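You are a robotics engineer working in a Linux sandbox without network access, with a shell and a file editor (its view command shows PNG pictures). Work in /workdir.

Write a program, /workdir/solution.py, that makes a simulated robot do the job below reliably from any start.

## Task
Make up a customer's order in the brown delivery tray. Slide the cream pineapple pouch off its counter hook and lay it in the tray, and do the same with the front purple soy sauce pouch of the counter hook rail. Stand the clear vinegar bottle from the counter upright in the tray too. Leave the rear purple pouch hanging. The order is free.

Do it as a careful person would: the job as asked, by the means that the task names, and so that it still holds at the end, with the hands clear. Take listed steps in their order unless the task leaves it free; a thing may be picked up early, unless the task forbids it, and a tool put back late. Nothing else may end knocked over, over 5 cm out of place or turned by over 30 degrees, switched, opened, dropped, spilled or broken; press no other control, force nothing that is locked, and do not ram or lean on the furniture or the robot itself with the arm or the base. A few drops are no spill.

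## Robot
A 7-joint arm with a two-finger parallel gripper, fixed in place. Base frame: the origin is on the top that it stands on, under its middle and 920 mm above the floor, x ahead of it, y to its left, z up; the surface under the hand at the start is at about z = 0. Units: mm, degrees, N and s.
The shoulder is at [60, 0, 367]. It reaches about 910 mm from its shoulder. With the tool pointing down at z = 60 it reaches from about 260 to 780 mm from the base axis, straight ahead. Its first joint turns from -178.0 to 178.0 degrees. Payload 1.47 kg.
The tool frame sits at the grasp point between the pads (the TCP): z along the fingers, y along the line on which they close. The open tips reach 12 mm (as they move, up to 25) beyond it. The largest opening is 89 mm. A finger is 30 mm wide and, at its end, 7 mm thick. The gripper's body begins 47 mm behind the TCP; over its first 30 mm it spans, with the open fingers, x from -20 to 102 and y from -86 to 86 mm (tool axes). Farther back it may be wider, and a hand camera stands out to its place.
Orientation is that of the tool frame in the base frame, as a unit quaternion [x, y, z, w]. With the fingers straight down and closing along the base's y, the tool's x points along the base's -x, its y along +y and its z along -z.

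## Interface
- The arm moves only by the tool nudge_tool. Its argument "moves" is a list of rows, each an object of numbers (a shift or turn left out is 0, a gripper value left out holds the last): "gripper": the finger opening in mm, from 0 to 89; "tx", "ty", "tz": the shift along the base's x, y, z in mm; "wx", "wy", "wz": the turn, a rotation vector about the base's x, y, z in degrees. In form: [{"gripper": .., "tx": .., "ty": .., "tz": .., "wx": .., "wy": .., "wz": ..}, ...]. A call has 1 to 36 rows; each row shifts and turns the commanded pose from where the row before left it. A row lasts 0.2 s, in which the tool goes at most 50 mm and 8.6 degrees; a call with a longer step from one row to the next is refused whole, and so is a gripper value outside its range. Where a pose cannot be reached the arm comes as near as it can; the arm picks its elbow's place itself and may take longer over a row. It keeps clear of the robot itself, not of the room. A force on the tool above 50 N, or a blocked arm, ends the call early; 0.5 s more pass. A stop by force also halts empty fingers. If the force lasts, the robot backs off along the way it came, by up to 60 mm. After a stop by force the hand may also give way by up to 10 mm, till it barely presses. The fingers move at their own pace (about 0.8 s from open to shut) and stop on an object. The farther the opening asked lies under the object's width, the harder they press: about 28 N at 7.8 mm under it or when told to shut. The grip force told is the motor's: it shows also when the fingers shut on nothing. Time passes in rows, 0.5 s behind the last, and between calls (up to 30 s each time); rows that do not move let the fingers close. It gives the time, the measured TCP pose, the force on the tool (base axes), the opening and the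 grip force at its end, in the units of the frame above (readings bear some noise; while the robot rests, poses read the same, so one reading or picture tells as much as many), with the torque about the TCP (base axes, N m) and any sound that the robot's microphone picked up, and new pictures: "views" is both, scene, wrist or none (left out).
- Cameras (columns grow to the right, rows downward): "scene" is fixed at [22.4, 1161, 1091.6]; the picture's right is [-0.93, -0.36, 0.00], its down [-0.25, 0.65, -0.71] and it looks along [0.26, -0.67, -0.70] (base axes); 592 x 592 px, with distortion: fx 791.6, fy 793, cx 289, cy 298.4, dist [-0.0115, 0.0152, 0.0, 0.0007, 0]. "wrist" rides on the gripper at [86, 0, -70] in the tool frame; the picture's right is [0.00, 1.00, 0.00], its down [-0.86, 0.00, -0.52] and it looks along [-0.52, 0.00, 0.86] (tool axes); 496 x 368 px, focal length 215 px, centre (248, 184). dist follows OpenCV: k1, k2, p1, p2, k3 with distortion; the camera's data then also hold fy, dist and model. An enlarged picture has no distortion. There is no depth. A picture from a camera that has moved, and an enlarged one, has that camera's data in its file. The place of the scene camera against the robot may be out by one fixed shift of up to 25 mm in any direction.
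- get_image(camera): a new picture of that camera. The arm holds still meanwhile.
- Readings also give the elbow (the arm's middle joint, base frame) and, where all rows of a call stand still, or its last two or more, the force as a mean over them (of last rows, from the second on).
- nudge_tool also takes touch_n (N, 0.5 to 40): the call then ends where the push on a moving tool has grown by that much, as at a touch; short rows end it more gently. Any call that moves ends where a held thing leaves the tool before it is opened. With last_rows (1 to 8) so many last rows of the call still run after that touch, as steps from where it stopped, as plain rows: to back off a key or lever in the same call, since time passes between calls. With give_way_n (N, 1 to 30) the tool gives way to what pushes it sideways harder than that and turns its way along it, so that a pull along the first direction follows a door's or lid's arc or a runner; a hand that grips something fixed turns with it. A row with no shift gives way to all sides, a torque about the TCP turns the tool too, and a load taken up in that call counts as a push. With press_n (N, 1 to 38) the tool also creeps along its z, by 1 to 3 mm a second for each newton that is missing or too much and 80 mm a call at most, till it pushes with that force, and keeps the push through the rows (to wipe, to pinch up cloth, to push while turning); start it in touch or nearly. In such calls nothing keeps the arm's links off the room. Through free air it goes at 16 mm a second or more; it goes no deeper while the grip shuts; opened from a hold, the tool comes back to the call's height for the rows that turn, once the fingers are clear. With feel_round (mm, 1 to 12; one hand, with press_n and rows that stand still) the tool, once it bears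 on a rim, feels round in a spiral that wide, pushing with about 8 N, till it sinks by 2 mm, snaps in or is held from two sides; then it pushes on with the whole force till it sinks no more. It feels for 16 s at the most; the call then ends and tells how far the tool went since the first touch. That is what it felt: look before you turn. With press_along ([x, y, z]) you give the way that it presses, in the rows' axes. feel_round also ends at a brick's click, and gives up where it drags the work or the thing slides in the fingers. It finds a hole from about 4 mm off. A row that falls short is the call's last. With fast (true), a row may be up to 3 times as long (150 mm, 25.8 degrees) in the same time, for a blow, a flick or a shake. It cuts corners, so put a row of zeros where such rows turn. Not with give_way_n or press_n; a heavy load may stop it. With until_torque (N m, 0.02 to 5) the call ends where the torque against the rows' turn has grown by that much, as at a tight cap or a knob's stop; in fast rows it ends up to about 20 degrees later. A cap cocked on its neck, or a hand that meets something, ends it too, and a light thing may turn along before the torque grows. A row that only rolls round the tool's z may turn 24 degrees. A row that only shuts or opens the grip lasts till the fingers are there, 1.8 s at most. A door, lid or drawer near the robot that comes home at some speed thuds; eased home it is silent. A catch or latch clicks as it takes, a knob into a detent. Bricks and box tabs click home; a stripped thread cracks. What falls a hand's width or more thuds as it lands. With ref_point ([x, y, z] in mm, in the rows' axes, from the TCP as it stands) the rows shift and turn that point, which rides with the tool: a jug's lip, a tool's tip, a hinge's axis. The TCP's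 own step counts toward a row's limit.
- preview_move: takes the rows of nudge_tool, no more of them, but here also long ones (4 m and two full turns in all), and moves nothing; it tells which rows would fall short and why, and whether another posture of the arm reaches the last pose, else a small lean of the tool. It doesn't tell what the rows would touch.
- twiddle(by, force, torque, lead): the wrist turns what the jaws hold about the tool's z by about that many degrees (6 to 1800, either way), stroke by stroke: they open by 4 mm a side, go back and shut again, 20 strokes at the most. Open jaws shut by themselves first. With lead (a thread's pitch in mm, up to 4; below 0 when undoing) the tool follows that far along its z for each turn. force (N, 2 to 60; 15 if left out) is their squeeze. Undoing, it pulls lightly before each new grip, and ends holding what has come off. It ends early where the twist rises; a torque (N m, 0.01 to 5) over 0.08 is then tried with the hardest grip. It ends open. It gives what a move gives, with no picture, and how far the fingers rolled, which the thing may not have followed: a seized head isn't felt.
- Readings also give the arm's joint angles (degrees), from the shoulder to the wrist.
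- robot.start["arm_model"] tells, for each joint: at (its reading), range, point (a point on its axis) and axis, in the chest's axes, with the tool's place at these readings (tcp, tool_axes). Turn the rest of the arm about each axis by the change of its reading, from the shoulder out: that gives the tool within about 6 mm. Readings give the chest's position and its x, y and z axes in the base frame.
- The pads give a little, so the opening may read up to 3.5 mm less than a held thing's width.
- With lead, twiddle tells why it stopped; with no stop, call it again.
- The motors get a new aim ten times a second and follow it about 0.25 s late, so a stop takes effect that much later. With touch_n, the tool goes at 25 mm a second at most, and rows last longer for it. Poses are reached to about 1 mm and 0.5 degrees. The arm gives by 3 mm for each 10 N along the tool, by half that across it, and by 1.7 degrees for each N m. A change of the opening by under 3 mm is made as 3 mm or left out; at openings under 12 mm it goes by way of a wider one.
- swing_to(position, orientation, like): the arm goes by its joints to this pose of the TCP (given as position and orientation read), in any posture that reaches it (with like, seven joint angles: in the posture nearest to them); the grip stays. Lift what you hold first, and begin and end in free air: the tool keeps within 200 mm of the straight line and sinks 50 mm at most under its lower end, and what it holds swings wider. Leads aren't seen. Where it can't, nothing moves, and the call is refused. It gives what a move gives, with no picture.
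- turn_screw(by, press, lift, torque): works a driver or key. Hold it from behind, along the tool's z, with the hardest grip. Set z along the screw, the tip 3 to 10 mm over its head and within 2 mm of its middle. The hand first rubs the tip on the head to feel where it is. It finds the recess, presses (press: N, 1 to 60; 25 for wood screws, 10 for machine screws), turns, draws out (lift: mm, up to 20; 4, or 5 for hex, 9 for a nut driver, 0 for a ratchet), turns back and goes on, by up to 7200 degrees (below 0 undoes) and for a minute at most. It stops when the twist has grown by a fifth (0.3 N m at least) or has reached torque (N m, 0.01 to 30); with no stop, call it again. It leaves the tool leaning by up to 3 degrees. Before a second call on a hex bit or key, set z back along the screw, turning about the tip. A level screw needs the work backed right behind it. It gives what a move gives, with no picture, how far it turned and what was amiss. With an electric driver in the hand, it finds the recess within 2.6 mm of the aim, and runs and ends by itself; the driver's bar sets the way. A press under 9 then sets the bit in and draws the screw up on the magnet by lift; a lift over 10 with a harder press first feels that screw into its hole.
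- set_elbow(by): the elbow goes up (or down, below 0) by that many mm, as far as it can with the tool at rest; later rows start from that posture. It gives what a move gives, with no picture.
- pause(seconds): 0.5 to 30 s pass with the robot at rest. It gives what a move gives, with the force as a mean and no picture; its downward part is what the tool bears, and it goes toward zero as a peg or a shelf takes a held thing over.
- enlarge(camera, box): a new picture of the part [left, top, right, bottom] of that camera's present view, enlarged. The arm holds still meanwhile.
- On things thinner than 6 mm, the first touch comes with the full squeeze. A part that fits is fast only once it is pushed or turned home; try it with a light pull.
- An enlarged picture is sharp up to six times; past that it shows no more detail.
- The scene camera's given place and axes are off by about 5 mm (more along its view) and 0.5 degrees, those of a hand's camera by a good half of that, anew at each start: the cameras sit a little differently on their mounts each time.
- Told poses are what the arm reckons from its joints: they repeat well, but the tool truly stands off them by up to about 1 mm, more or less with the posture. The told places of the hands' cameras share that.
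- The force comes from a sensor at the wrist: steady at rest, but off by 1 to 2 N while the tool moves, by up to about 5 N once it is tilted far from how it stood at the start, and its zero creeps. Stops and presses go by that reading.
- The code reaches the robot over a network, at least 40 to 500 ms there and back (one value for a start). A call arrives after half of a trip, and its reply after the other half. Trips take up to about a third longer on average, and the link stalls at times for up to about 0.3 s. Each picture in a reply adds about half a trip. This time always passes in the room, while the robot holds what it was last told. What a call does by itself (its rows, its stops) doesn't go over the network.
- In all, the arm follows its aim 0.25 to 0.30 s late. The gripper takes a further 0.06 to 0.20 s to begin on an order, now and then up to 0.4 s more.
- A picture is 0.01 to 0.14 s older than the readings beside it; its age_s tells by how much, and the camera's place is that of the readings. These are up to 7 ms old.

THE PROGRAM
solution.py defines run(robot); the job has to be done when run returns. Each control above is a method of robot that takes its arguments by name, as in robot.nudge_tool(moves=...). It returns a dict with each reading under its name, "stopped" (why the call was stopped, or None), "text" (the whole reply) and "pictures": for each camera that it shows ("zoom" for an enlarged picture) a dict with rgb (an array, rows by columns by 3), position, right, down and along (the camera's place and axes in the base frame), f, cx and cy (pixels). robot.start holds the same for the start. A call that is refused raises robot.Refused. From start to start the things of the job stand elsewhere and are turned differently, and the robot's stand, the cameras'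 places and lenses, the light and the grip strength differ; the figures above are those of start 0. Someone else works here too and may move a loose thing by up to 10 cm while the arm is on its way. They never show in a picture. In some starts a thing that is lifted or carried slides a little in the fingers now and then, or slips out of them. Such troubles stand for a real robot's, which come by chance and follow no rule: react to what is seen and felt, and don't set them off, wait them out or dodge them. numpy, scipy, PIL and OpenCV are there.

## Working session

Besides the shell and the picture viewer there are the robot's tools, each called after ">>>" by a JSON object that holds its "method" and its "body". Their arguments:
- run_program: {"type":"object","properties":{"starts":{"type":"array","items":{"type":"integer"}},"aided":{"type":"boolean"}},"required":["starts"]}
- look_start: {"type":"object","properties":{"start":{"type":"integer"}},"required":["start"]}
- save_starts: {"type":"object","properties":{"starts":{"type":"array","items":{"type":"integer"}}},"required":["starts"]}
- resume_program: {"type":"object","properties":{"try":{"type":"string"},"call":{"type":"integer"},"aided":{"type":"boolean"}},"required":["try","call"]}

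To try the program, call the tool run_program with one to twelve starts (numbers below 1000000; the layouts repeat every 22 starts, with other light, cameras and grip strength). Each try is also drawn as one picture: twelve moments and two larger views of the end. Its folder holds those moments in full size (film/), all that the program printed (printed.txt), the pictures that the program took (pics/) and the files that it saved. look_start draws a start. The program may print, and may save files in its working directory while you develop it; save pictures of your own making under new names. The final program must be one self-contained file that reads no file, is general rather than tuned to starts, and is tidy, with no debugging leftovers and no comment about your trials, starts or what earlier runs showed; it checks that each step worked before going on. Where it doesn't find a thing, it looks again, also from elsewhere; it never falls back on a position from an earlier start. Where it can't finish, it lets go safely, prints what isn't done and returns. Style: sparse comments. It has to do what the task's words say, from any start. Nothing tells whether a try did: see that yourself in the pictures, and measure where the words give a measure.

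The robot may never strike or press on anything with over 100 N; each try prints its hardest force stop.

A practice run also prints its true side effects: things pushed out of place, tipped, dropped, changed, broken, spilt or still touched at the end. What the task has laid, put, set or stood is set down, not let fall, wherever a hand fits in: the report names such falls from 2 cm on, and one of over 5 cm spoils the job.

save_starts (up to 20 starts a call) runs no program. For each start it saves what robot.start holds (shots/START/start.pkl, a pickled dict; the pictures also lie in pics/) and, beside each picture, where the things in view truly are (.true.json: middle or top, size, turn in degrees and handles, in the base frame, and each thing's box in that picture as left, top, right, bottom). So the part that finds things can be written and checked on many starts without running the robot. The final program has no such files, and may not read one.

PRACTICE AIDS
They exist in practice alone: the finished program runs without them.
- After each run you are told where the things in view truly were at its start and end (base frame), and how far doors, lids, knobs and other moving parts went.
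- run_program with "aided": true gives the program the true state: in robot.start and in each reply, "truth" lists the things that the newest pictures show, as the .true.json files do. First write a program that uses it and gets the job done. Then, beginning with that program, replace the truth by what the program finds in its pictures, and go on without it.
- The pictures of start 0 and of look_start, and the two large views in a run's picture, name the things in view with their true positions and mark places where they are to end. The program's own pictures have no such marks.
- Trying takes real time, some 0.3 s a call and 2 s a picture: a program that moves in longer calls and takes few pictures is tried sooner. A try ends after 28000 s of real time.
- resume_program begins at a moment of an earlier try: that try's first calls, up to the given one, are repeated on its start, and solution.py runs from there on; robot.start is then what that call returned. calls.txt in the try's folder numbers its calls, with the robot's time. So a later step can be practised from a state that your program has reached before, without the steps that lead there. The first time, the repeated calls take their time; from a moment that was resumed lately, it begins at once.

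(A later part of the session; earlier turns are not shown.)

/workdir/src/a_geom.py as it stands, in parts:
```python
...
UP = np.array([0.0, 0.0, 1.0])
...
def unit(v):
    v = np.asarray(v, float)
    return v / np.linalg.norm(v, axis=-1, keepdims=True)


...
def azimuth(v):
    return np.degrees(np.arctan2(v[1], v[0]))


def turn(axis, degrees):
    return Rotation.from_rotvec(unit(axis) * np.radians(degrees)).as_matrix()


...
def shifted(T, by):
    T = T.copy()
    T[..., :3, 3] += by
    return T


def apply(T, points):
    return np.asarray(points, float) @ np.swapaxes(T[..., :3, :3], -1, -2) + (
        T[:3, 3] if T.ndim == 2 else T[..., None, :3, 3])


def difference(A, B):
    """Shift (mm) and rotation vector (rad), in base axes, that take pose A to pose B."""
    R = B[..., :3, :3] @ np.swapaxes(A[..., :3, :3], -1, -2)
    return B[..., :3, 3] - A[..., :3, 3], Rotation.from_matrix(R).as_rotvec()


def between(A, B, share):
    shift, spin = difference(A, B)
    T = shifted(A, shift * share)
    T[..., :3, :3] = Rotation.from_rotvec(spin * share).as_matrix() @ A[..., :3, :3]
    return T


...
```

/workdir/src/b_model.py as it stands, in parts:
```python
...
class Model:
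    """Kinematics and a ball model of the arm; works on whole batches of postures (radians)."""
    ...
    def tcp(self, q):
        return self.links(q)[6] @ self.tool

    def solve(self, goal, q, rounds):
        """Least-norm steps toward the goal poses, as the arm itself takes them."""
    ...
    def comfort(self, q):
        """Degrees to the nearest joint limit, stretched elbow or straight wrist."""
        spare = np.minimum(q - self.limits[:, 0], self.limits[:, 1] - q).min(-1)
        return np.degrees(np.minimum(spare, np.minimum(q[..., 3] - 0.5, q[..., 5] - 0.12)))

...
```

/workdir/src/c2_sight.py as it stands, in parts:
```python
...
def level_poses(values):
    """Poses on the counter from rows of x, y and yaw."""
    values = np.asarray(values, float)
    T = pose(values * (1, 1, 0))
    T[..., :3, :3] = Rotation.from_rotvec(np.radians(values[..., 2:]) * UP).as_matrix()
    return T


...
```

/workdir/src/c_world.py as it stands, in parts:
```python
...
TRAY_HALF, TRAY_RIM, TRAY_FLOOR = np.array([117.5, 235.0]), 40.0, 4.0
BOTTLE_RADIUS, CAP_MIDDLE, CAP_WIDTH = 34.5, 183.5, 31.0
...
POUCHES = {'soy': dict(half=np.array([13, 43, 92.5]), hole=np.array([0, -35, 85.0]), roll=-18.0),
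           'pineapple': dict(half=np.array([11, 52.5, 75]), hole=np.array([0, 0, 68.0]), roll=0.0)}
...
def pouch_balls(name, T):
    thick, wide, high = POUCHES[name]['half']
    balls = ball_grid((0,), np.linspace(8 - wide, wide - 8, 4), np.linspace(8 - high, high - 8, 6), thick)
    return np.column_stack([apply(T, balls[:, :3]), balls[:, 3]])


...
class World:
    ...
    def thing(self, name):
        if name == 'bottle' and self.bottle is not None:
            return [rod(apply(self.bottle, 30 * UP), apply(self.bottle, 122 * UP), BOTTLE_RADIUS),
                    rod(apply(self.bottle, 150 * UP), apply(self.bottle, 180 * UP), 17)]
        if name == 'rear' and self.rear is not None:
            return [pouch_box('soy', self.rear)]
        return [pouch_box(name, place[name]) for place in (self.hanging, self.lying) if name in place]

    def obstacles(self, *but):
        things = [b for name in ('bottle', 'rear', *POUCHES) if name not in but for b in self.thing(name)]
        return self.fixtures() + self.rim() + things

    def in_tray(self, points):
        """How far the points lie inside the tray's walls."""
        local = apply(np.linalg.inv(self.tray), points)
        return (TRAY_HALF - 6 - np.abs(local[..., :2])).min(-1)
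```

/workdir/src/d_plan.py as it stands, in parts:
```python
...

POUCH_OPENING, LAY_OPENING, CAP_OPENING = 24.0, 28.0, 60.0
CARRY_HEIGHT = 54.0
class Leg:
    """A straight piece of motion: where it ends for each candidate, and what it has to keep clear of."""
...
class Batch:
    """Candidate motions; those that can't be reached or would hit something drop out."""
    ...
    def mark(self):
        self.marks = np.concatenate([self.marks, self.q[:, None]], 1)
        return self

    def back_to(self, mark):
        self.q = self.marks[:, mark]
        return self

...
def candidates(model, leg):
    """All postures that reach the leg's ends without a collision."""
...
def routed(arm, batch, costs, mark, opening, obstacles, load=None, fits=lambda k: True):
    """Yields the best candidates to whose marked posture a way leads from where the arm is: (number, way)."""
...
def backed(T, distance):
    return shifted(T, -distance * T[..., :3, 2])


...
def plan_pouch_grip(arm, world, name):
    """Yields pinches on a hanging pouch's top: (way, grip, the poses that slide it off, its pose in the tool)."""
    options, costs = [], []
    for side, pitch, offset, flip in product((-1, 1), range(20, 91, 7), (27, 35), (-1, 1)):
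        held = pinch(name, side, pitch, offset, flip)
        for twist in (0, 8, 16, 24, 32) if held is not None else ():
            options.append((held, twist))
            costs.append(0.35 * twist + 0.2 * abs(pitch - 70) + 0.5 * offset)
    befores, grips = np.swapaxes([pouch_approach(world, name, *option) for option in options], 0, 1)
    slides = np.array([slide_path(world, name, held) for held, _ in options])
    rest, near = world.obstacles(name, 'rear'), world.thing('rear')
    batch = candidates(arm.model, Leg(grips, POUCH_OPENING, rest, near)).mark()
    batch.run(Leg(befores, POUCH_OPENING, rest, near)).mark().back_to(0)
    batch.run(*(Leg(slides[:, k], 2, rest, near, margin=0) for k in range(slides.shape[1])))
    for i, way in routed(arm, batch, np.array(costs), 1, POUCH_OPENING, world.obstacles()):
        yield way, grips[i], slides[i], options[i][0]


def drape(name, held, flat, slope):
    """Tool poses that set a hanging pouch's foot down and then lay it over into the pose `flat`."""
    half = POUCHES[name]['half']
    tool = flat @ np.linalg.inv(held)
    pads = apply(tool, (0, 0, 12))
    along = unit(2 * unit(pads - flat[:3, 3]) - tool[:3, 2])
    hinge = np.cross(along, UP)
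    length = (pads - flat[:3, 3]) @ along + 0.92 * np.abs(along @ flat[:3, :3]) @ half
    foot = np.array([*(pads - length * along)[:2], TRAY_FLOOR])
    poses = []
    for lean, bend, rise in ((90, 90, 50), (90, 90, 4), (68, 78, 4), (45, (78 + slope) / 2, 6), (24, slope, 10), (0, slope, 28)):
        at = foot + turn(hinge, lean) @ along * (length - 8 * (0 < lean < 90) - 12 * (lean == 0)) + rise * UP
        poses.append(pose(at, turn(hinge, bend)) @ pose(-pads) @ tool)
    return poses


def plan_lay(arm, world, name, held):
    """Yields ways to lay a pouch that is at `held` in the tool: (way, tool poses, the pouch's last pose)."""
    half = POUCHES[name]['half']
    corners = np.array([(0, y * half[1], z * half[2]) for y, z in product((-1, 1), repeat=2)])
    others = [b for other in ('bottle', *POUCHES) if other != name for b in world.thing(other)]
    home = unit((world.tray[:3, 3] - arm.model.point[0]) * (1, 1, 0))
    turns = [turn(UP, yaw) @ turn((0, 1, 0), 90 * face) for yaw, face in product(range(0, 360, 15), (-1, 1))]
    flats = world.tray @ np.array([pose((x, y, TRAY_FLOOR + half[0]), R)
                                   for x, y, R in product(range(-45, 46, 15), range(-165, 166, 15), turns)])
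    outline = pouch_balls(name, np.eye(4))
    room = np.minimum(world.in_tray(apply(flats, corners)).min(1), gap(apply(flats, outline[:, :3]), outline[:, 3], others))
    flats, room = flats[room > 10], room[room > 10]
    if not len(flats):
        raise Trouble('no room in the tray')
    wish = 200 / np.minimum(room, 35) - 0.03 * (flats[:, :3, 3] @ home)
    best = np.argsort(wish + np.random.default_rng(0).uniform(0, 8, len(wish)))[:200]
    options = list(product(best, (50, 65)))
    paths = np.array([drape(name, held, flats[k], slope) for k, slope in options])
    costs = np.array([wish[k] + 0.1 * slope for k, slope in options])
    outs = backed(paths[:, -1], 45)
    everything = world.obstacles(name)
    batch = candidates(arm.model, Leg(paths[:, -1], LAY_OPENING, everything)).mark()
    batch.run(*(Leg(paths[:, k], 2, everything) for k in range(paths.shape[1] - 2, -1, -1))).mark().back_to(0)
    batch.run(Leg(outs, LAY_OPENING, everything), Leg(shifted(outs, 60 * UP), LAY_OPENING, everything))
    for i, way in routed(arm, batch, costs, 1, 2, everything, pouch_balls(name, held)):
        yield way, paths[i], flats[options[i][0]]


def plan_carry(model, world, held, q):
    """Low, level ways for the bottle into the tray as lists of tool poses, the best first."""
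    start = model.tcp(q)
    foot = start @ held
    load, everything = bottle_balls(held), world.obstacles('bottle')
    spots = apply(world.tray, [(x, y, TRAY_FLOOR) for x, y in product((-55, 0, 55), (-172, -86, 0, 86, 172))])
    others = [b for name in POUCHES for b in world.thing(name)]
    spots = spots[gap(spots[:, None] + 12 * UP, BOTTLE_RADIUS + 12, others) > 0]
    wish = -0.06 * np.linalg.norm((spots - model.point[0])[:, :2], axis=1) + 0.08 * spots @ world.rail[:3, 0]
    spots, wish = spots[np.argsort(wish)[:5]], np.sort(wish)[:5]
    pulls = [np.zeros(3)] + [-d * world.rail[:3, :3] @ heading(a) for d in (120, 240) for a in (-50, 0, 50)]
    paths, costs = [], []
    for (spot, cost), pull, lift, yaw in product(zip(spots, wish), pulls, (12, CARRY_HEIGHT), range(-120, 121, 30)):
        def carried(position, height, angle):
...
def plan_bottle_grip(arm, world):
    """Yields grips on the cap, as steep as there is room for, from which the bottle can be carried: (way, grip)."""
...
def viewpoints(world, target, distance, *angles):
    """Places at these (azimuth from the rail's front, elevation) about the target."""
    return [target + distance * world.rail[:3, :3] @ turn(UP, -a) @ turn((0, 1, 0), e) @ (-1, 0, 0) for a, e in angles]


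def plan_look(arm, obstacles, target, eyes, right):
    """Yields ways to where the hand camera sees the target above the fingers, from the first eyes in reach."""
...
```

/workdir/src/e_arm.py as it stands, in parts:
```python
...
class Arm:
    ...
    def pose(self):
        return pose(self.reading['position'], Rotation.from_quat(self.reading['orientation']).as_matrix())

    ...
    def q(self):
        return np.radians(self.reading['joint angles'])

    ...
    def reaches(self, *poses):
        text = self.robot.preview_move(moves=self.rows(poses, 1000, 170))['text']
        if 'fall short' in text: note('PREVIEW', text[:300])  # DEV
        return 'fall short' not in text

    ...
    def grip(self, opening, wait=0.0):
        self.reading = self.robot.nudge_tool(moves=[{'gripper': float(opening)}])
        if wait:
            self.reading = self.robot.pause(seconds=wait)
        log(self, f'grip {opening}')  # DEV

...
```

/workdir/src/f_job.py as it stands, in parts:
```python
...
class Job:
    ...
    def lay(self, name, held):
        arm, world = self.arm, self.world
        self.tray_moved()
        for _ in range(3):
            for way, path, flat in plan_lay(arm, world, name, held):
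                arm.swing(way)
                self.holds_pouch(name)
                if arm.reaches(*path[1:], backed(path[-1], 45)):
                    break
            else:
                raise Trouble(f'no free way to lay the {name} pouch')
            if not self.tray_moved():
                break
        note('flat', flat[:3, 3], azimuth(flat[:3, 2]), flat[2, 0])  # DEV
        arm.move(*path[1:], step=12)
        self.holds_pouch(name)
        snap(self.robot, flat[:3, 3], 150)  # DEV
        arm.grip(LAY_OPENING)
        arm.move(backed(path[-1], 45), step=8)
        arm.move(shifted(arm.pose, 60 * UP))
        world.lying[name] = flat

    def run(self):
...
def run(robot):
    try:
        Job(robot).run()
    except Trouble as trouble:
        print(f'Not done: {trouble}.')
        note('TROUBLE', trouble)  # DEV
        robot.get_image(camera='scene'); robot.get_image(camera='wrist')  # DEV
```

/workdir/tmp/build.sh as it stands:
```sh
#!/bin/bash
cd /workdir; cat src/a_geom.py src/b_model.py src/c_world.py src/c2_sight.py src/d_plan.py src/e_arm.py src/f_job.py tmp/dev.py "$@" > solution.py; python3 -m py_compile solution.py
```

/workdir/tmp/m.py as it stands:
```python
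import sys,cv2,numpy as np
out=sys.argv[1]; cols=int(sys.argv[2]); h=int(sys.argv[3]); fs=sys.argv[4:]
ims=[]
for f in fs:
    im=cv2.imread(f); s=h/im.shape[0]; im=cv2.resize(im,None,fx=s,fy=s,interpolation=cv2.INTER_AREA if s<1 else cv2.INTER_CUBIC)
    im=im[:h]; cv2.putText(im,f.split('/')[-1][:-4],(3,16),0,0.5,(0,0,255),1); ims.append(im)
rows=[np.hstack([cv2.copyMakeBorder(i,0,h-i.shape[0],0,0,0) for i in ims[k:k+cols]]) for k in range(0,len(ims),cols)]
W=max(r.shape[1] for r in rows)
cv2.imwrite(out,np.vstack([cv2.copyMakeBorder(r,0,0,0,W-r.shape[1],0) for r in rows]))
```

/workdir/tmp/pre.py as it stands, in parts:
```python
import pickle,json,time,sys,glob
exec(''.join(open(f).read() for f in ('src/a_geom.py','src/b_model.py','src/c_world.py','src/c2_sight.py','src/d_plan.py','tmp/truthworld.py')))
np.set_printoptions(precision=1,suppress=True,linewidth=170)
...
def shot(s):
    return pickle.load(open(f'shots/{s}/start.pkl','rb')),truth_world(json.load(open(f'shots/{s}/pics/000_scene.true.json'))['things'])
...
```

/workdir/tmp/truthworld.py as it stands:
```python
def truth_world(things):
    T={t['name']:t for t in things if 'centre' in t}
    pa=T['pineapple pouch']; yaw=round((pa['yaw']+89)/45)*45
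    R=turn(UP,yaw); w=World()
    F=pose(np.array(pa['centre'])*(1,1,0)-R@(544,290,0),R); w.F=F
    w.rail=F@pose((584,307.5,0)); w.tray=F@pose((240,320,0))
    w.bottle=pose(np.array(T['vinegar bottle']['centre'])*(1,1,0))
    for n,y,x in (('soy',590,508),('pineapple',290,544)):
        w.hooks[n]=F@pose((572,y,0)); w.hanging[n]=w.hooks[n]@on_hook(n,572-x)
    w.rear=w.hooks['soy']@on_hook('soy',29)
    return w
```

View /workdir/tmp/v.png

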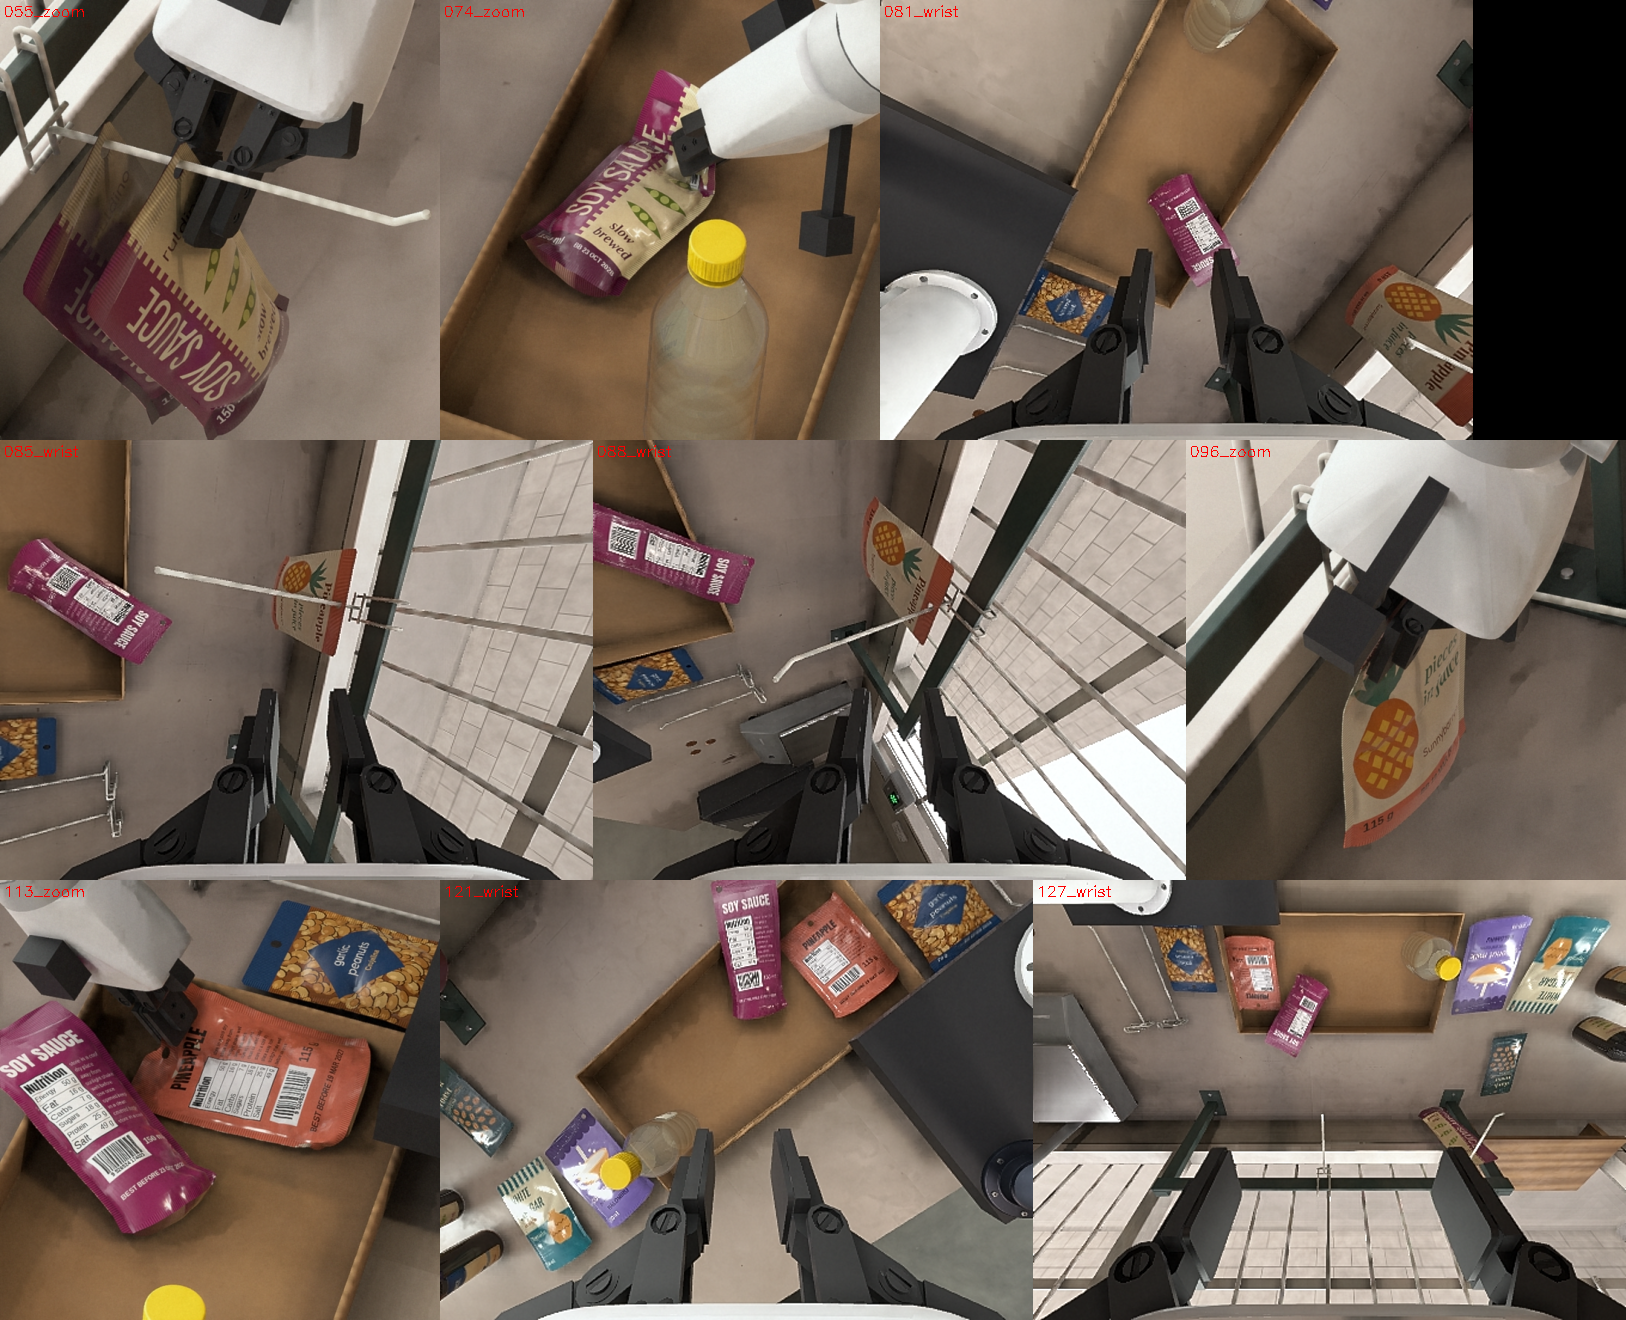

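```bash
cd /workdir && cat tmp/offall.sh; python3 - <<'E'
p='src/b_model.py'; s=open(p).read()
s=s.replace('''        """Degrees to the nearest joint limit, stretched elbow or straight wrist."""
        spare = np.minimum(q - self.limits[:, 0], self.limits[:, 1] - q).min(-1)
        return np.degrees(np.minimum(spare, np.minimum(q[..., 3] - 0.5, q[..., 5] - 0.12)))''',
'''        """Degrees to the nearest joint limit or singular posture, where the arm's path is hard to foresee."""
        spare = np.minimum(q - self.limits[:, 0], self.limits[:, 1] - q).min(-1)
        shoulder, wrist = (np.hypot(q[..., i], np.cos(q[..., j])) for i, j in ((1, 2), (5, 4)))
        return np.degrees(np.min([spare, q[..., 3] - 0.5, q[..., 5] - 0.12, shoulder - 0.45, wrist - 0.3], 0))''')
open(p,'w').write(s)
p='src/d_plan.py'; s=open(p).read()
s=s.replace("POUCH_OPENING, LAY_OPENING, CAP_OPENING = 24.0, 28.0, 60.0","POUCH_OPENING, RELEASE_OPENING, CAP_OPENING = 24.0, 56.0, 60.0")
i=s.index("    best = np.argsort(wish +"); j=s.index("def plan_carry")
s=s[:i]+'''    order = np.argsort(wish + np.random.default_rng(0).uniform(0, 8, len(wish)))
    everything = world.obstacles(name)
    for best in np.split(order[:1400], (200, 600)):
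        options = list(product(best, (50, 65)))
        if not options:
            break
        paths = np.array([drape(name, held, flats[k], slope) for k, slope in options])
        costs = np.array([wish[k] + 0.1 * slope for k, slope in options])
        legs = [Leg(paths[:, k], 2, everything) for k in range(paths.shape[1])]
        loose, clear, away = withdrawal(paths[:, -1])
        batch = candidates(arm.model, Leg(paths[:, -1], POUCH_OPENING, everything)).run(*legs[-2::-1]).mark()
        batch.run(*legs[1:], Leg(loose, POUCH_OPENING, everything),
                  *(Leg(T, RELEASE_OPENING, everything) for T in (loose, clear, away)))
        for i, way in routed(arm, batch, costs, 0, 2, everything, pouch_balls(name, held)):
            yield way, paths[i], flats[options[i][0]]


'''+s[j:]
s=s.replace('''def plan_lay(''','''def withdrawal(T):
    """Where the fingers open wide after laying a pouch, where they are off it, and where they are well clear."""
    return backed(T, 18), backed(T, 75), shifted(backed(T, 75), 50 * UP)


def plan_lay(''')
s=s.replace('''    batch.run(Leg(befores, POUCH_OPENING, rest, near)).mark().back_to(0)
''','''    batch.run(Leg(befores, POUCH_OPENING, rest, near)).mark().run(Leg(grips, POUCH_OPENING, rest, near))
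''')
open(p,'w').write(s)
p='src/f_job.py'; s=open(p).read()
s=s.replace("arm.reaches(*path[1:], backed(path[-1], 45))","arm.reaches(*path[1:], *withdrawal(path[-1]))")
s=s.replace("""        arm.grip(LAY_OPENING)
        arm.move(backed(path[-1], 45), step=8)
        arm.move(shifted(arm.pose, 60 * UP))
""","""        loose, clear, away = withdrawal(path[-1])
        arm.grip(POUCH_OPENING)
        arm.move(loose, step=8)
        arm.grip(RELEASE_OPENING)
        arm.move(clear, away, step=10)
""")
open(p,'w').write(s)
E
cat > tmp/off.py <<'E'
exec(open('tmp/pre.py').read())
class Fake:
    def __init__(s,st): s.model=Model(st); s.q=np.radians(st['joint angles']); s.width=89; s.ease=99; s.hops=0
    def swing(s,way): s.q=way[-1]; s.hops+=len(way)
    def move(s,*poses):
        for T in poses:
            A=s.model.tcp(s.q); sh,sp=difference(A,T); n=int(max(np.linalg.norm(sh)/12,np.linalg.norm(sp)/0.1))+1
            for k in range(1,n+1):
                s.q=s.model.solve(between(A,T,k/n)[None],s.q[None],3)[0][0]; s.ease=min(s.ease,s.model.comfort(s.q))
def look(a,w,t,d,*ang,right=np.zeros(3)):
    a.swing(next(plan_look(a,w.obstacles(),t,viewpoints(w,t,d,*ang),right)))
def job(s,seed):
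    st,w=shot(s); a=Fake(st); rng=np.random.default_rng(seed); out=[]; stage='over'; t0=time.process_time()
    if seed:
        for k in w.hooks:
            E=pose((*rng.normal(0,2,2),0)); w.hooks[k]=E@w.hooks[k]; w.hanging[k]=E@w.hanging[k]
        w.tray=w.tray@level_poses(rng.normal(0,(3,3,0.3))); w.rail=w.rail@level_poses(rng.normal(0,(3,3,0.3)))
    try:
        look(a,w,apply(w.rail,(-225,0,60)),620,(0,66),(20,66),(-20,66),(0,56),right=w.rail[:3,1]); a.width=60; stage='caplook'
        look(a,w,apply(w.bottle,CAP_MIDDLE*UP),300,(0,48),(40,48),(-40,48),(0,35)); stage='bottle'
        way,g=next(plan_bottle_grip(a,w)); a.swing(way); a.move(g); held=np.linalg.inv(g)@w.bottle; stage='carry'
        p=plan_carry(a.model,w,held,a.q)[0]; a.move(*p,backed(p[-1],70)); w.bottle=pose((p[-1]@held)[:3,3]-8*UP)
        out.append(f'pitch {np.degrees(np.arcsin(-g[2,2])):.0f} spot {apply(np.linalg.inv(w.tray),w.bottle[:3,3])[:2].round()} e{a.ease:.0f}')
        for n in POUCHES:
            a.ease=99; a.width=24; hole=apply(w.hanging[n],POUCHES[n]['hole']); t=hole-35*w.rail[:3,0]-30*UP; side=-1 if n=='soy' else 1; stage=n+' look'
            look(a,w,t,270,(0,60),(0,48),(0,72),(-15,60),(15,60)); look(a,w,t,270,(side*52,38),(side*52,50),(side*40,38),(-side*45,45)); stage=n+' grip'
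            way,g,sl,held=next(plan_pouch_grip(a,w,n)); a.swing(way); a.move(g,*sl); del w.hanging[n]; e=a.ease; a.ease=99; stage=n+' lay'
            t1=time.process_time(); way,p,flat=next(plan_lay(a,w,n,held)); a.swing(way); a.move(*p[1:],*withdrawal(p[-1])); w.lying[n]=flat
            F=np.linalg.inv(w.tray)@flat
            out.append(f'| {n[:3]} e{e:.0f} lay {F[:2,3].round()} {azimuth(F[:3,2]):.0f} sl{np.degrees(np.arcsin(-p[-1][2,2])):.0f} e{a.ease:.0f} {time.process_time()-t1:.1f}s')
    except (StopIteration,IndexError,Trouble) as e: out.append('FAIL '+stage+' '+str(e))
    print(s,*out,a.hops,f'{time.process_time()-t0:.0f}s',flush=True)
if __name__=='__main__':
    for s in sys.argv[2:]: job(int(s),int(sys.argv[1]))
E
cat > tmp/offall.sh <<'E'
#!/bin/bash
cd /workdir; export OMP_NUM_THREADS=1 OPENBLAS_NUM_THREADS=1
python3 tmp/off.py ${1:-0} $(seq 0 2 21) > tmp/o1.txt 2>&1 & python3 tmp/off.py ${1:-0} $(seq 1 2 21) > tmp/o2.txt 2>&1; wait; sort -n tmp/o1.txt tmp/o2.txt
E
tmp/offall.sh 1
```

```text
#!/bin/bash
for s in "$@"; do echo $s; done | OMP_NUM_THREADS=1 xargs -P 2 -I{} sh -c 'python3 tmp/off.py {} > tmp/off_{}.txt 2>&1'; for s in "$@"; do cat tmp/off_$s.txt; done | sed 's/\. / /g; s/\.\]/]/g; s/  */ /g' | cut -c1-230; rm tmp/off_*.txt
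0 pitch 30 spot [-55. 172.] e16 | soy e22 lay [-30. -90.] -90 sl53 e30 0.4s FAIL pineapple lay  13 3s
1 pitch 60 spot [-55. 172.] e22 | soy e22 lay [ 0. 60.] -0 sl53 e25 1.2s | pin e32 lay [   0. -105.] -75 sl65 e13 0.5s 13 5s
2 pitch 90 spot [-55. 172.] e29 | soy e14 lay [ 15. -90.] 75 sl53 e15 1.1s FAIL pineapple lay  11 4s
3 pitch 90 spot [-55. 172.] e18 | soy e22 lay [ 0. 60.] -0 sl53 e25 1.1s | pin e32 lay [   0. -105.] -75 sl65 e13 0.5s 13 5s
4 pitch 60 spot [ -55. -172.] e24 | soy e32 lay [ 30. -15.] -90 sl65 e31 0.8s | pin e26 lay [ -0. 150.] -0 sl64 e16 0.2s 13 4s
5 pitch 60 spot [-55. 172.] e19 | soy e22 lay [ 0. 60.] -0 sl53 e25 1.1s | pin e32 lay [   0. -105.] -75 sl65 e13 0.5s 13 5s
6 pitch 90 spot [-55. 172.] e27 | soy e14 lay [ 15. -90.] 75 sl53 e15 1.1s FAIL pineapple lay  11 5s
7 pitch 90 spot [-55. 172.] e23 | soy e14 lay [ 15. -90.] 75 sl53 e15 1.1s FAIL pineapple lay  11 5s
8 pitch 90 spot [-55. 172.] e18 | soy e22 lay [ 0. 60.] -0 sl53 e25 1.1s | pin e32 lay [   0. -105.] -75 sl65 e13 0.5s 13 5s
9 pitch 90 spot [-55. 172.] e20 | soy e14 lay [ 15. -90.] 75 sl53 e15 1.1s FAIL pineapple lay  11 5s
10 pitch 30 spot [-55. 172.] e22 | soy e22 lay [-30. -90.] -90 sl53 e30 0.4s FAIL pineapple lay  13 4s
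11 pitch 75 spot [-55. 172.] e25 | soy e14 lay [ 15. -90.] 75 sl53 e15 1.1s FAIL pineapple lay  12 4s
12 pitch 90 spot [-55. 172.] e28 | soy e14 lay [ 15. -90.] 75 sl53 e15 1.0s FAIL pineapple lay  11 5s
13 pitch 90 spot [-55. 172.] e11 | soy e22 lay [-0.  0.] 120 sl53 e21 1.1s FAIL pineapple lay  11 4s
14 pitch 90 spot [-55. 172.] e28 | soy e14 lay [ 15. -90.] 75 sl53 e15 1.0s FAIL pineapple lay  11 5s
15 pitch 90 spot [-55. 172.] e23 | soy e14 lay [ 15. -90.] 75 sl53 e15 1.1s FAIL pineapple lay  11 5s
16 pitch 60 spot [-55. 172.] e18 | soy e22 lay [-30. -90.] -90 sl53 e30 0.4s FAIL pineapple lay  13 3s
17 pitch 30 spot [-55. 172.] e25 | soy e14 lay [ 15. -90.] 75 sl53 e15 1.1s FAIL pineapple lay  13 4s
18 pitch 60 spot [-55. 172.] e23 | soy e14 lay [ 15. -90.] 75 sl53 e15 1.1s FAIL pineapple lay  11 5s
19 pitch 15 spot [-55. 172.] e27 | soy e22 lay [-30. -90.] -90 sl53 e30 0.4s FAIL pineapple lay  12 4s
20 pitch 90 spot [-55. 172.] e16 | soy e22 lay [-0.  0.] 120 sl53 e21 1.1s FAIL pineapple lay  10 5s
21 pitch 90 spot [-55. 172.] e28 | soy e14 lay [ 15. -90.] 75 sl53 e15 1.1s FAIL pineapple lay  11 5s
```

```bash
cd /workdir && cat > tmp/dbg.py <<'E'
exec(open('tmp/off.py').read().split("if __name__")[0])
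import collections
orig=Batch.run
VERB=[0]
def run(self,*legs):
    for leg in legs:
        n=len(self.q); orig(self,leg)
        if VERB[0]: print(n,'->',len(self.q),end='; ')
    if VERB[0]: print()
    return self
Batch.run=run
pl=plan_lay
def plan_lay(a,w,n,held):
    VERB[0]=n=='pineapple'
    if VERB[0]:
        print('held z in pouch',np.linalg.inv(held)[:3,2]*100,'x',np.linalg.inv(held)[:3,0]*100,np.linalg.inv(held)[:3,3])
    yield from pl(a,w,n,held)
for s in sys.argv[1:]: VERB[0]=0; job(int(s),1)
E
python3 tmp/dbg.py 0 2 13
```

```text
held z in pouch [  0.  -35.8 -93.4] x [  0.   93.4 -35.8] [ 0.  28.4 66.7]
121 -> 47; 
47 -> 37; 37 -> 17; 17 -> 1; 1 -> 1; 1 -> 1; 
1 -> 1; 1 -> 1; 1 -> 1; 1 -> 1; 1 -> 1; 1 -> 1; 1 -> 0; 0 -> 0; 0 -> 0; 
0 pitch 30 spot [-55. 172.] e16 | soy e22 lay [-30. -90.] -90 sl53 e30 0.4s FAIL pineapple lay  13 3s
held z in pouch [  0.  -35.8 -93.4] x [  0.   93.4 -35.8] [ 0.  28.4 66.7]
118 -> 45; 
45 -> 37; 37 -> 11; 11 -> 0; 0 -> 0; 0 -> 0; 
0 -> 0; 0 -> 0; 0 -> 0; 0 -> 0; 0 -> 0; 0 -> 0; 0 -> 0; 0 -> 0; 0 -> 0; 
2 pitch 90 spot [-55. 172.] e29 | soy e14 lay [ 15. -90.] 75 sl53 e15 1.1s FAIL pineapple lay  11 4s
held z in pouch [  0.  -35.8 -93.4] x [  0.   93.4 -35.8] [ 0.  28.4 66.7]
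33 -> 24; 
24 -> 24; 24 -> 10; 10 -> 10; 10 -> 1; 1 -> 1; 
1 -> 1; 1 -> 1; 1 -> 1; 1 -> 1; 1 -> 1; 1 -> 1; 1 -> 1; 1 -> 0; 0 -> 0; 
13 pitch 90 spot [-55. 172.] e11 | soy e22 lay [-0.  0.] 120 sl53 e21 1.1s FAIL pineapple lay  11 4s
```

```bash
cd /workdir && tail -12 runs/010_start5/log.txt | cut -c1-200; ls runs/014_start4/pics/*.png | tail -12 | tr '\n' ' '; python3 tmp/m.py tmp/v.png 3 400 $(ls runs/010_start5/pics/*zoom.png | tail -2) runs/010_start5/film/$(ls runs/010_start5/film | grep png | sort | tail -3 | head -1) $(ls runs/014_start4/pics/*zoom.png | sed -n '2p;4p') $(ls runs/014_start4/pics/*wrist.png | tail -2 | head -1)
```

```text
  92.2 move p[374, 318, 315] F[0.0, -0.2, -1.2] w1.5/25 
  95.2 move p[343, 317, 344] F[0.3, 0.1, -0.9] w1.5/24 
    truth [('soy', [218, 344, 13], None), ('pin', [344, 288, 280], None), ('vin', [187, 492, 98], 0), ('soy', [543, 597, 192], 18)]
flat [255. 170.  15.]
  98.5 swing dq 0.4 p[221, 291, 300] F[0.3, 0.2, -1.3] w1.5/24 
  101.3 swing dq 0.6 p[179, 201, 208] F[0.2, 0.1, -1.0] w1.5/24 
    truth [('soy', [218, 344, 13], None), ('pin', [185, 212, 138], None), ('vin', [187, 492, 98], 0)]
  106.7 move p[304, 148, 44] F[0.5, -0.6, 1.9] w1.5/25 
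  108.0 grip 28.0 p[303, 148, 43] F[0.1, 0.0, -0.1] w28.0/0 
  109.9 move p[323, 143, 84] F[0.2, -0.1, 0.2] w28.0/0 
  111.2 move p[322, 143, 144] F[0.0, 0.1, 0.0] w28.0/0 
    truth [('soy', [218, 344, 13], None), ('pin', [263, 178, 11], None), ('vin', [187, 492, 98], 0)]
runs/014_start4/pics/059_scene.png runs/014_start4/pics/064_scene.png runs/014_start4/pics/067_zoom.png runs/014_start4/pics/074_wrist.png runs/014_start4/pics/077_wrist.png runs/014_start4/pics/081_wrist.png runs/014_start4/pics/088_zoom.png runs/014_start4/pics/097_scene.png runs/014_start4/pics/101_scene.png runs/014_start4/pics/103_zoom.png runs/014_start4/pics/110_wrist.png runs/014_start4/pics/116_wrist.png 
```

View /workdir/tmp/v.png

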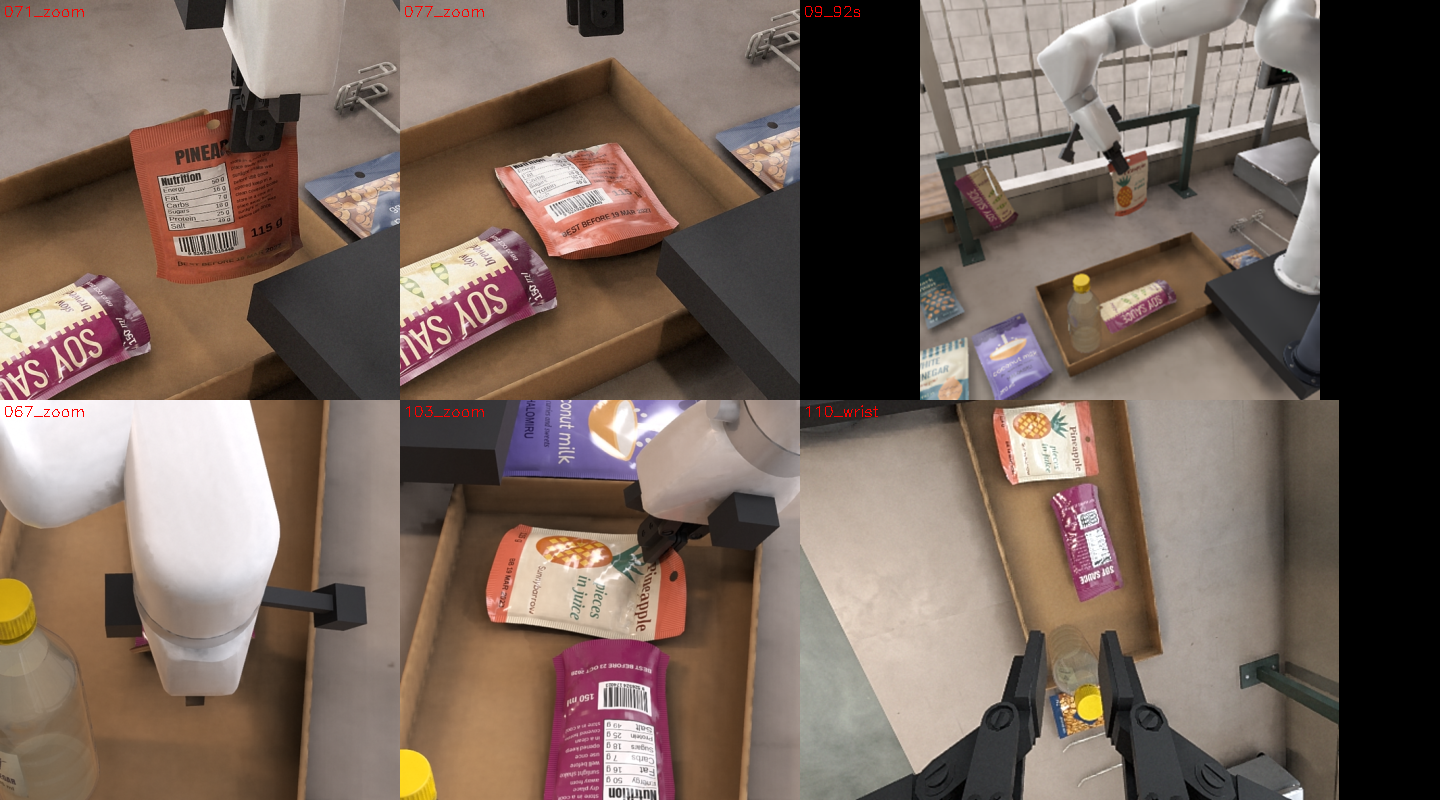

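```bash
cd /workdir && python3 - <<'E'
p='src/d_plan.py'; s=open(p).read()
i=s.index("    length = (pads - flat"); j=s.index("def withdrawal")
s=s[:i]+'''    length = (pads - flat[:3, 3]) @ along + 0.96 * np.abs(along @ flat[:3, :3]) @ half
    foot = np.array([*(pads - (length + 5) * along)[:2], TRAY_FLOOR])
    poses = []
    # The hand keeps just outside the pouch's arc: pushed together, its thin top would fold under.
    for lean, bend, rise in ((90, 90, 45), (90, 90, 6), (68, (150 + slope) / 2.6, 6), (45, (78 + slope) / 2, 8), (24, slope, 12), (0, slope, 30)):
        at = foot + turn(hinge, lean) @ along * length + rise * UP
        poses.append(pose(at, turn(hinge, bend)) @ pose(-pads) @ tool)
    return poses


'''+s[j:]
s=s.replace("""    wish = 200 / np.minimum(room, 35) - 0.03 * (flats[:, :3, 3] @ home)
""","""    lengthwise = apply(np.linalg.inv(world.tray) @ flats, corners)[..., 1]
    free = [TRAY_HALF[1] + lengthwise.min(1), TRAY_HALF[1] - lengthwise.max(1)]
    if world.bottle is not None and world.in_tray(world.bottle[:3, 3]) > 0:
        free[int(apply(np.linalg.inv(world.tray), world.bottle[:3, 3])[1] > 0)] -= 130
    wish = 200 / np.minimum(room, 35) - 0.12 * np.maximum(*free) * bool(world.hanging)
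""")
s=s.replace("""    home = unit((world.tray[:3, 3] - arm.model.point[0]) * (1, 1, 0))
""","")
s=s.replace("product(best, (50, 65))","product(best, (50, 65, 80))").replace("wish[k] + 0.1 * slope","wish[k] + 0.15 * slope")
s=s.replace("np.split(order[:1400], (200, 600))","np.split(order[:1500], (250, 700))")
s=s.replace("product((-55, 0, 55), (-172, -86, 0, 86, 172))","product((-55, 0, 55), range(-172, 173, 43))")
open(p,'w').write(s)
p='tmp/off.py'; s=open(p).read()
i=s.index("        look(a,w,apply(w.bottle"); j=s.index("        for n in POUCHES:")
bottle=s[i:j]
s=s[:i]+"        for n in ORDER:\n          if n=='bottle':\n            a.width=60; a.ease=99\n"+''.join('    '+l+'\n' for l in bottle.rstrip('\n').split('\n')).replace("f'pitch","f'| pitch")+"          else:\n"+s[j:].split('\n',1)[1]
s=s.replace("def job(","import os\nORDER=[dict(b='bottle',s='soy',p='pineapple')[c] for c in os.environ.get('ORDER','spb')]\ndef job(")
open(p,'w').write(s)
E
ORDER=spb tmp/offall.sh 1; ORDER=bsp tmp/offall.sh 1
```

```text
0 | soy e22 lay [  0. 150.] -0 sl60 e25 0.9s | pin e32 lay [0. 0.] 0 sl80 e18 1.1s | pitch 30 spot [ -55. -129.] e20 13 5s
1 | soy e22 lay [  0. 150.] -0 sl60 e25 0.9s | pin e32 lay [0. 0.] 0 sl80 e18 1.1s | pitch 60 spot [ -55. -129.] e24 13 5s
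2 | soy e14 lay [  -0. -165.] -0 sl60 e16 1.2s | pin e27 lay [  0. 135.] -180 sl80 e31 1.3s | pitch 90 spot [-55.   0.] e27 14 5s
3 | soy e22 lay [  0. 150.] -0 sl60 e25 0.9s | pin e32 lay [0. 0.] 0 sl80 e18 1.1s | pitch 90 spot [   0. -129.] e15 13 5s
4 | soy e32 lay [  30. -105.] -90 sl79 e26 1.4s | pin e27 lay [ -0. 135.] 0 sl66 e12 0.9s | pitch 60 spot [-55.   0.] e22 13 5s
5 | soy e22 lay [  0. 150.] -0 sl60 e25 0.9s | pin e32 lay [0. 0.] 0 sl80 e18 1.1s | pitch 60 spot [ -55. -129.] e19 14 5s
6 | soy e14 lay [  -0. -165.] -0 sl60 e16 1.3s | pin e27 lay [  0. 135.] -180 sl80 e31 1.3s | pitch 90 spot [-55.   0.] e23 13 6s
7 | soy e14 lay [  -0. -165.] -0 sl60 e16 1.3s | pin e27 lay [  0. 135.] -180 sl80 e31 1.3s | pitch 90 spot [-55.   0.] e20 13 6s
8 | soy e22 lay [  0. 150.] -0 sl60 e25 0.9s | pin e32 lay [0. 0.] 0 sl80 e18 1.2s | pitch 90 spot [  55. -129.] e22 13 6s
9 | soy e14 lay [  -0. -165.] -0 sl60 e16 1.4s | pin e27 lay [  0. 135.] -180 sl80 e31 1.4s | pitch 90 spot [-55.   0.] e20 13 6s
10 | soy e22 lay [  0. 150.] -0 sl60 e25 1.0s | pin e32 lay [0. 0.] 0 sl80 e18 1.2s | pitch 30 spot [ -55. -129.] e25 14 5s
11 | soy e14 lay [  -0. -165.] -0 sl60 e16 1.3s | pin e28 lay [  0. 135.] -180 sl80 e31 1.4s | pitch 75 spot [-55.   0.] e23 14 6s
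12 | soy e14 lay [  -0. -165.] -0 sl60 e16 1.4s | pin e27 lay [  0. 135.] -180 sl80 e31 1.4s | pitch 90 spot [-55.   0.] e24 14 7s
13 | soy e22 lay [ -0. 165.] 180 sl60 e12 1.0s | pin e31 lay [-0. 30.] 180 sl65 e19 1.3s | pitch 75 spot [ -0. -86.] e25 15 15s
14 | soy e14 lay [  -0. -165.] -0 sl60 e16 1.4s | pin e28 lay [  0. 135.] -180 sl80 e31 1.4s | pitch 90 spot [-55.   0.] e23 13 7s
15 | soy e14 lay [  -0. -165.] -0 sl60 e16 1.4s | pin e27 lay [  0. 135.] -180 sl80 e31 1.4s | pitch 90 spot [-55.   0.] e20 13 7s
16 | soy e22 lay [  0. 150.] -0 sl60 e25 1.0s | pin e32 lay [0. 0.] 0 sl80 e18 1.2s | pitch 60 spot [ -55. -129.] e26 14 5s
17 | soy e14 lay [  -0. -165.] -0 sl60 e16 1.4s | pin e27 lay [  0. 135.] -180 sl80 e31 1.4s | pitch 30 spot [-55.   0.] e25 15 6s
18 | soy e14 lay [  -0. -165.] -0 sl60 e16 1.3s | pin e27 lay [  0. 135.] -180 sl80 e31 1.4s | pitch 60 spot [-55.   0.] e23 14 6s
19 | soy e22 lay [  0. 150.] -0 sl60 e25 1.0s | pin e32 lay [0. 0.] 0 sl80 e18 1.2s | pitch 15 spot [ -55. -129.] e22 14 5s
20 | soy e22 lay [ -0. 165.] 180 sl60 e12 1.0s | pin e31 lay [-0. 30.] 180 sl65 e19 1.2s | pitch 75 spot [ -0. -86.] e25 15 12s
21 | soy e14 lay [  -0. -165.] -0 sl60 e16 1.4s | pin e27 lay [  0. 135.] -180 sl80 e31 1.4s | pitch 90 spot [-55.   0.] e25 13 6s
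0 | pitch 30 spot [-55. 172.] e16 | soy e22 lay [   0. -165.] 180 sl60 e28 1.1s | pin e32 lay [ 0. 15.] -75 sl50 e16 0.9s 15 5s
1 | pitch 60 spot [-55. 172.] e22 | soy e22 lay [ 0. 60.] -0 sl53 e24 0.8s | pin e32 lay [   0. -105.] -75 sl65 e14 0.9s 13 5s
2 | pitch 90 spot [-55. 172.] e29 | soy e14 lay [45. 90.] -90 sl60 e19 1.1s | pin e27 lay [  -0. -120.] -180 sl65 e19 1.3s 13 6s
3 | pitch 90 spot [-55. 172.] e18 | soy e22 lay [ 0. 60.] -0 sl53 e24 0.7s | pin e32 lay [   0. -105.] -75 sl65 e14 0.9s 13 5s
4 | pitch 60 spot [ -55. -172.] e24 | soy e32 lay [ 45. -90.] -90 sl79 e32 1.2s | pin e26 lay [ 15. 120.] -90 sl64 e30 1.1s 15 6s
5 | pitch 60 spot [-55. 172.] e19 | soy e22 lay [ 0. 60.] -0 sl53 e24 0.7s | pin e32 lay [   0. -105.] -75 sl65 e14 0.9s 13 5s
6 | pitch 90 spot [-55. 172.] e27 | soy e14 lay [45. 90.] -90 sl60 e19 1.2s | pin e27 lay [  -0. -120.] -180 sl65 e19 1.3s 13 6s
7 | pitch 90 spot [-55. 172.] e23 | soy e14 lay [45. 90.] -90 sl60 e19 1.1s | pin e27 lay [  -0. -120.] -180 sl65 e19 1.3s 13 6s
8 | pitch 90 spot [-55. 172.] e18 | soy e22 lay [ 0. 60.] -0 sl53 e24 0.7s | pin e32 lay [   0. -105.] -75 sl65 e14 0.9s 13 5s
9 | pitch 90 spot [-55. 172.] e20 | soy e14 lay [45. 90.] -90 sl60 e19 1.2s | pin e27 lay [  -0. -120.] -180 sl65 e19 1.3s 13 6s
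10 | pitch 30 spot [-55. 172.] e22 | soy e22 lay [   0. -165.] 180 sl60 e28 1.1s | pin e32 lay [ 0. 15.] -75 sl50 e16 0.9s 15 5s
11 | pitch 75 spot [-55. 172.] e25 | soy e14 lay [45. 90.] -90 sl60 e19 1.2s | pin e28 lay [  -0. -120.] -180 sl65 e19 1.4s 14 5s
12 | pitch 90 spot [-55. 172.] e28 | soy e14 lay [45. 90.] -90 sl60 e19 1.1s | pin e27 lay [  -0. -120.] -180 sl65 e19 1.3s 13 6s
13 | pitch 90 spot [-55. 172.] e11 | soy e22 lay [-0. 60.] -0 sl53 e26 0.9s | pin e31 lay [  30. -105.] -90 sl65 e13 0.9s 12 5s
14 | pitch 90 spot [-55. 172.] e28 | soy e14 lay [45. 90.] -90 sl60 e19 1.1s | pin e28 lay [  -0. -120.] -180 sl65 e19 1.3s 13 6s
15 | pitch 90 spot [-55. 172.] e23 | soy e14 lay [45. 90.] -90 sl60 e19 1.2s | pin e27 lay [  -0. -120.] -180 sl65 e19 1.4s 13 7s
16 | pitch 60 spot [-55. 172.] e18 | soy e22 lay [   0. -165.] 180 sl60 e28 1.0s | pin e32 lay [ 0. 15.] -75 sl50 e16 0.9s 15 5s
17 | pitch 30 spot [-55. 172.] e25 | soy e14 lay [45. 90.] -90 sl60 e19 1.3s | pin e27 lay [  -0. -120.] -180 sl65 e19 1.3s 15 6s
18 | pitch 60 spot [-55. 172.] e23 | soy e14 lay [45. 90.] -90 sl60 e19 1.1s | pin e27 lay [  -0. -120.] -180 sl65 e19 1.3s 13 6s
19 | pitch 15 spot [-55. 172.] e27 | soy e22 lay [   0. -165.] 180 sl60 e28 1.1s | pin e32 lay [ 0. 15.] -75 sl50 e16 0.9s 14 5s
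20 | pitch 90 spot [-55. 172.] e16 | soy e22 lay [-0. 60.] -0 sl53 e26 0.8s | pin e31 lay [  30. -105.] -90 sl65 e13 0.9s 12 5s
21 | pitch 90 spot [-55. 172.] e28 | soy e14 lay [45. 90.] -90 sl60 e19 1.2s | pin e27 lay [  -0. -120.] -180 sl65 e19 1.4s 13 6s
```

```bash
cd /workdir && sed -i 's/apply(self.bottle, 122 \* UP), BOTTLE_RADIUS),/apply(self.bottle, 122 * UP), BOTTLE_RADIUS + 3),/; s/apply(self.bottle, 180 \* UP), 17)\]/apply(self.bottle, 180 * UP), 22)]/' src/c_world.py && sed -i "s/'spb'/'bsp'/" tmp/off.py && tmp/offall.sh 2 | grep -c FAIL; tmp/build.sh
```

```text
0
```

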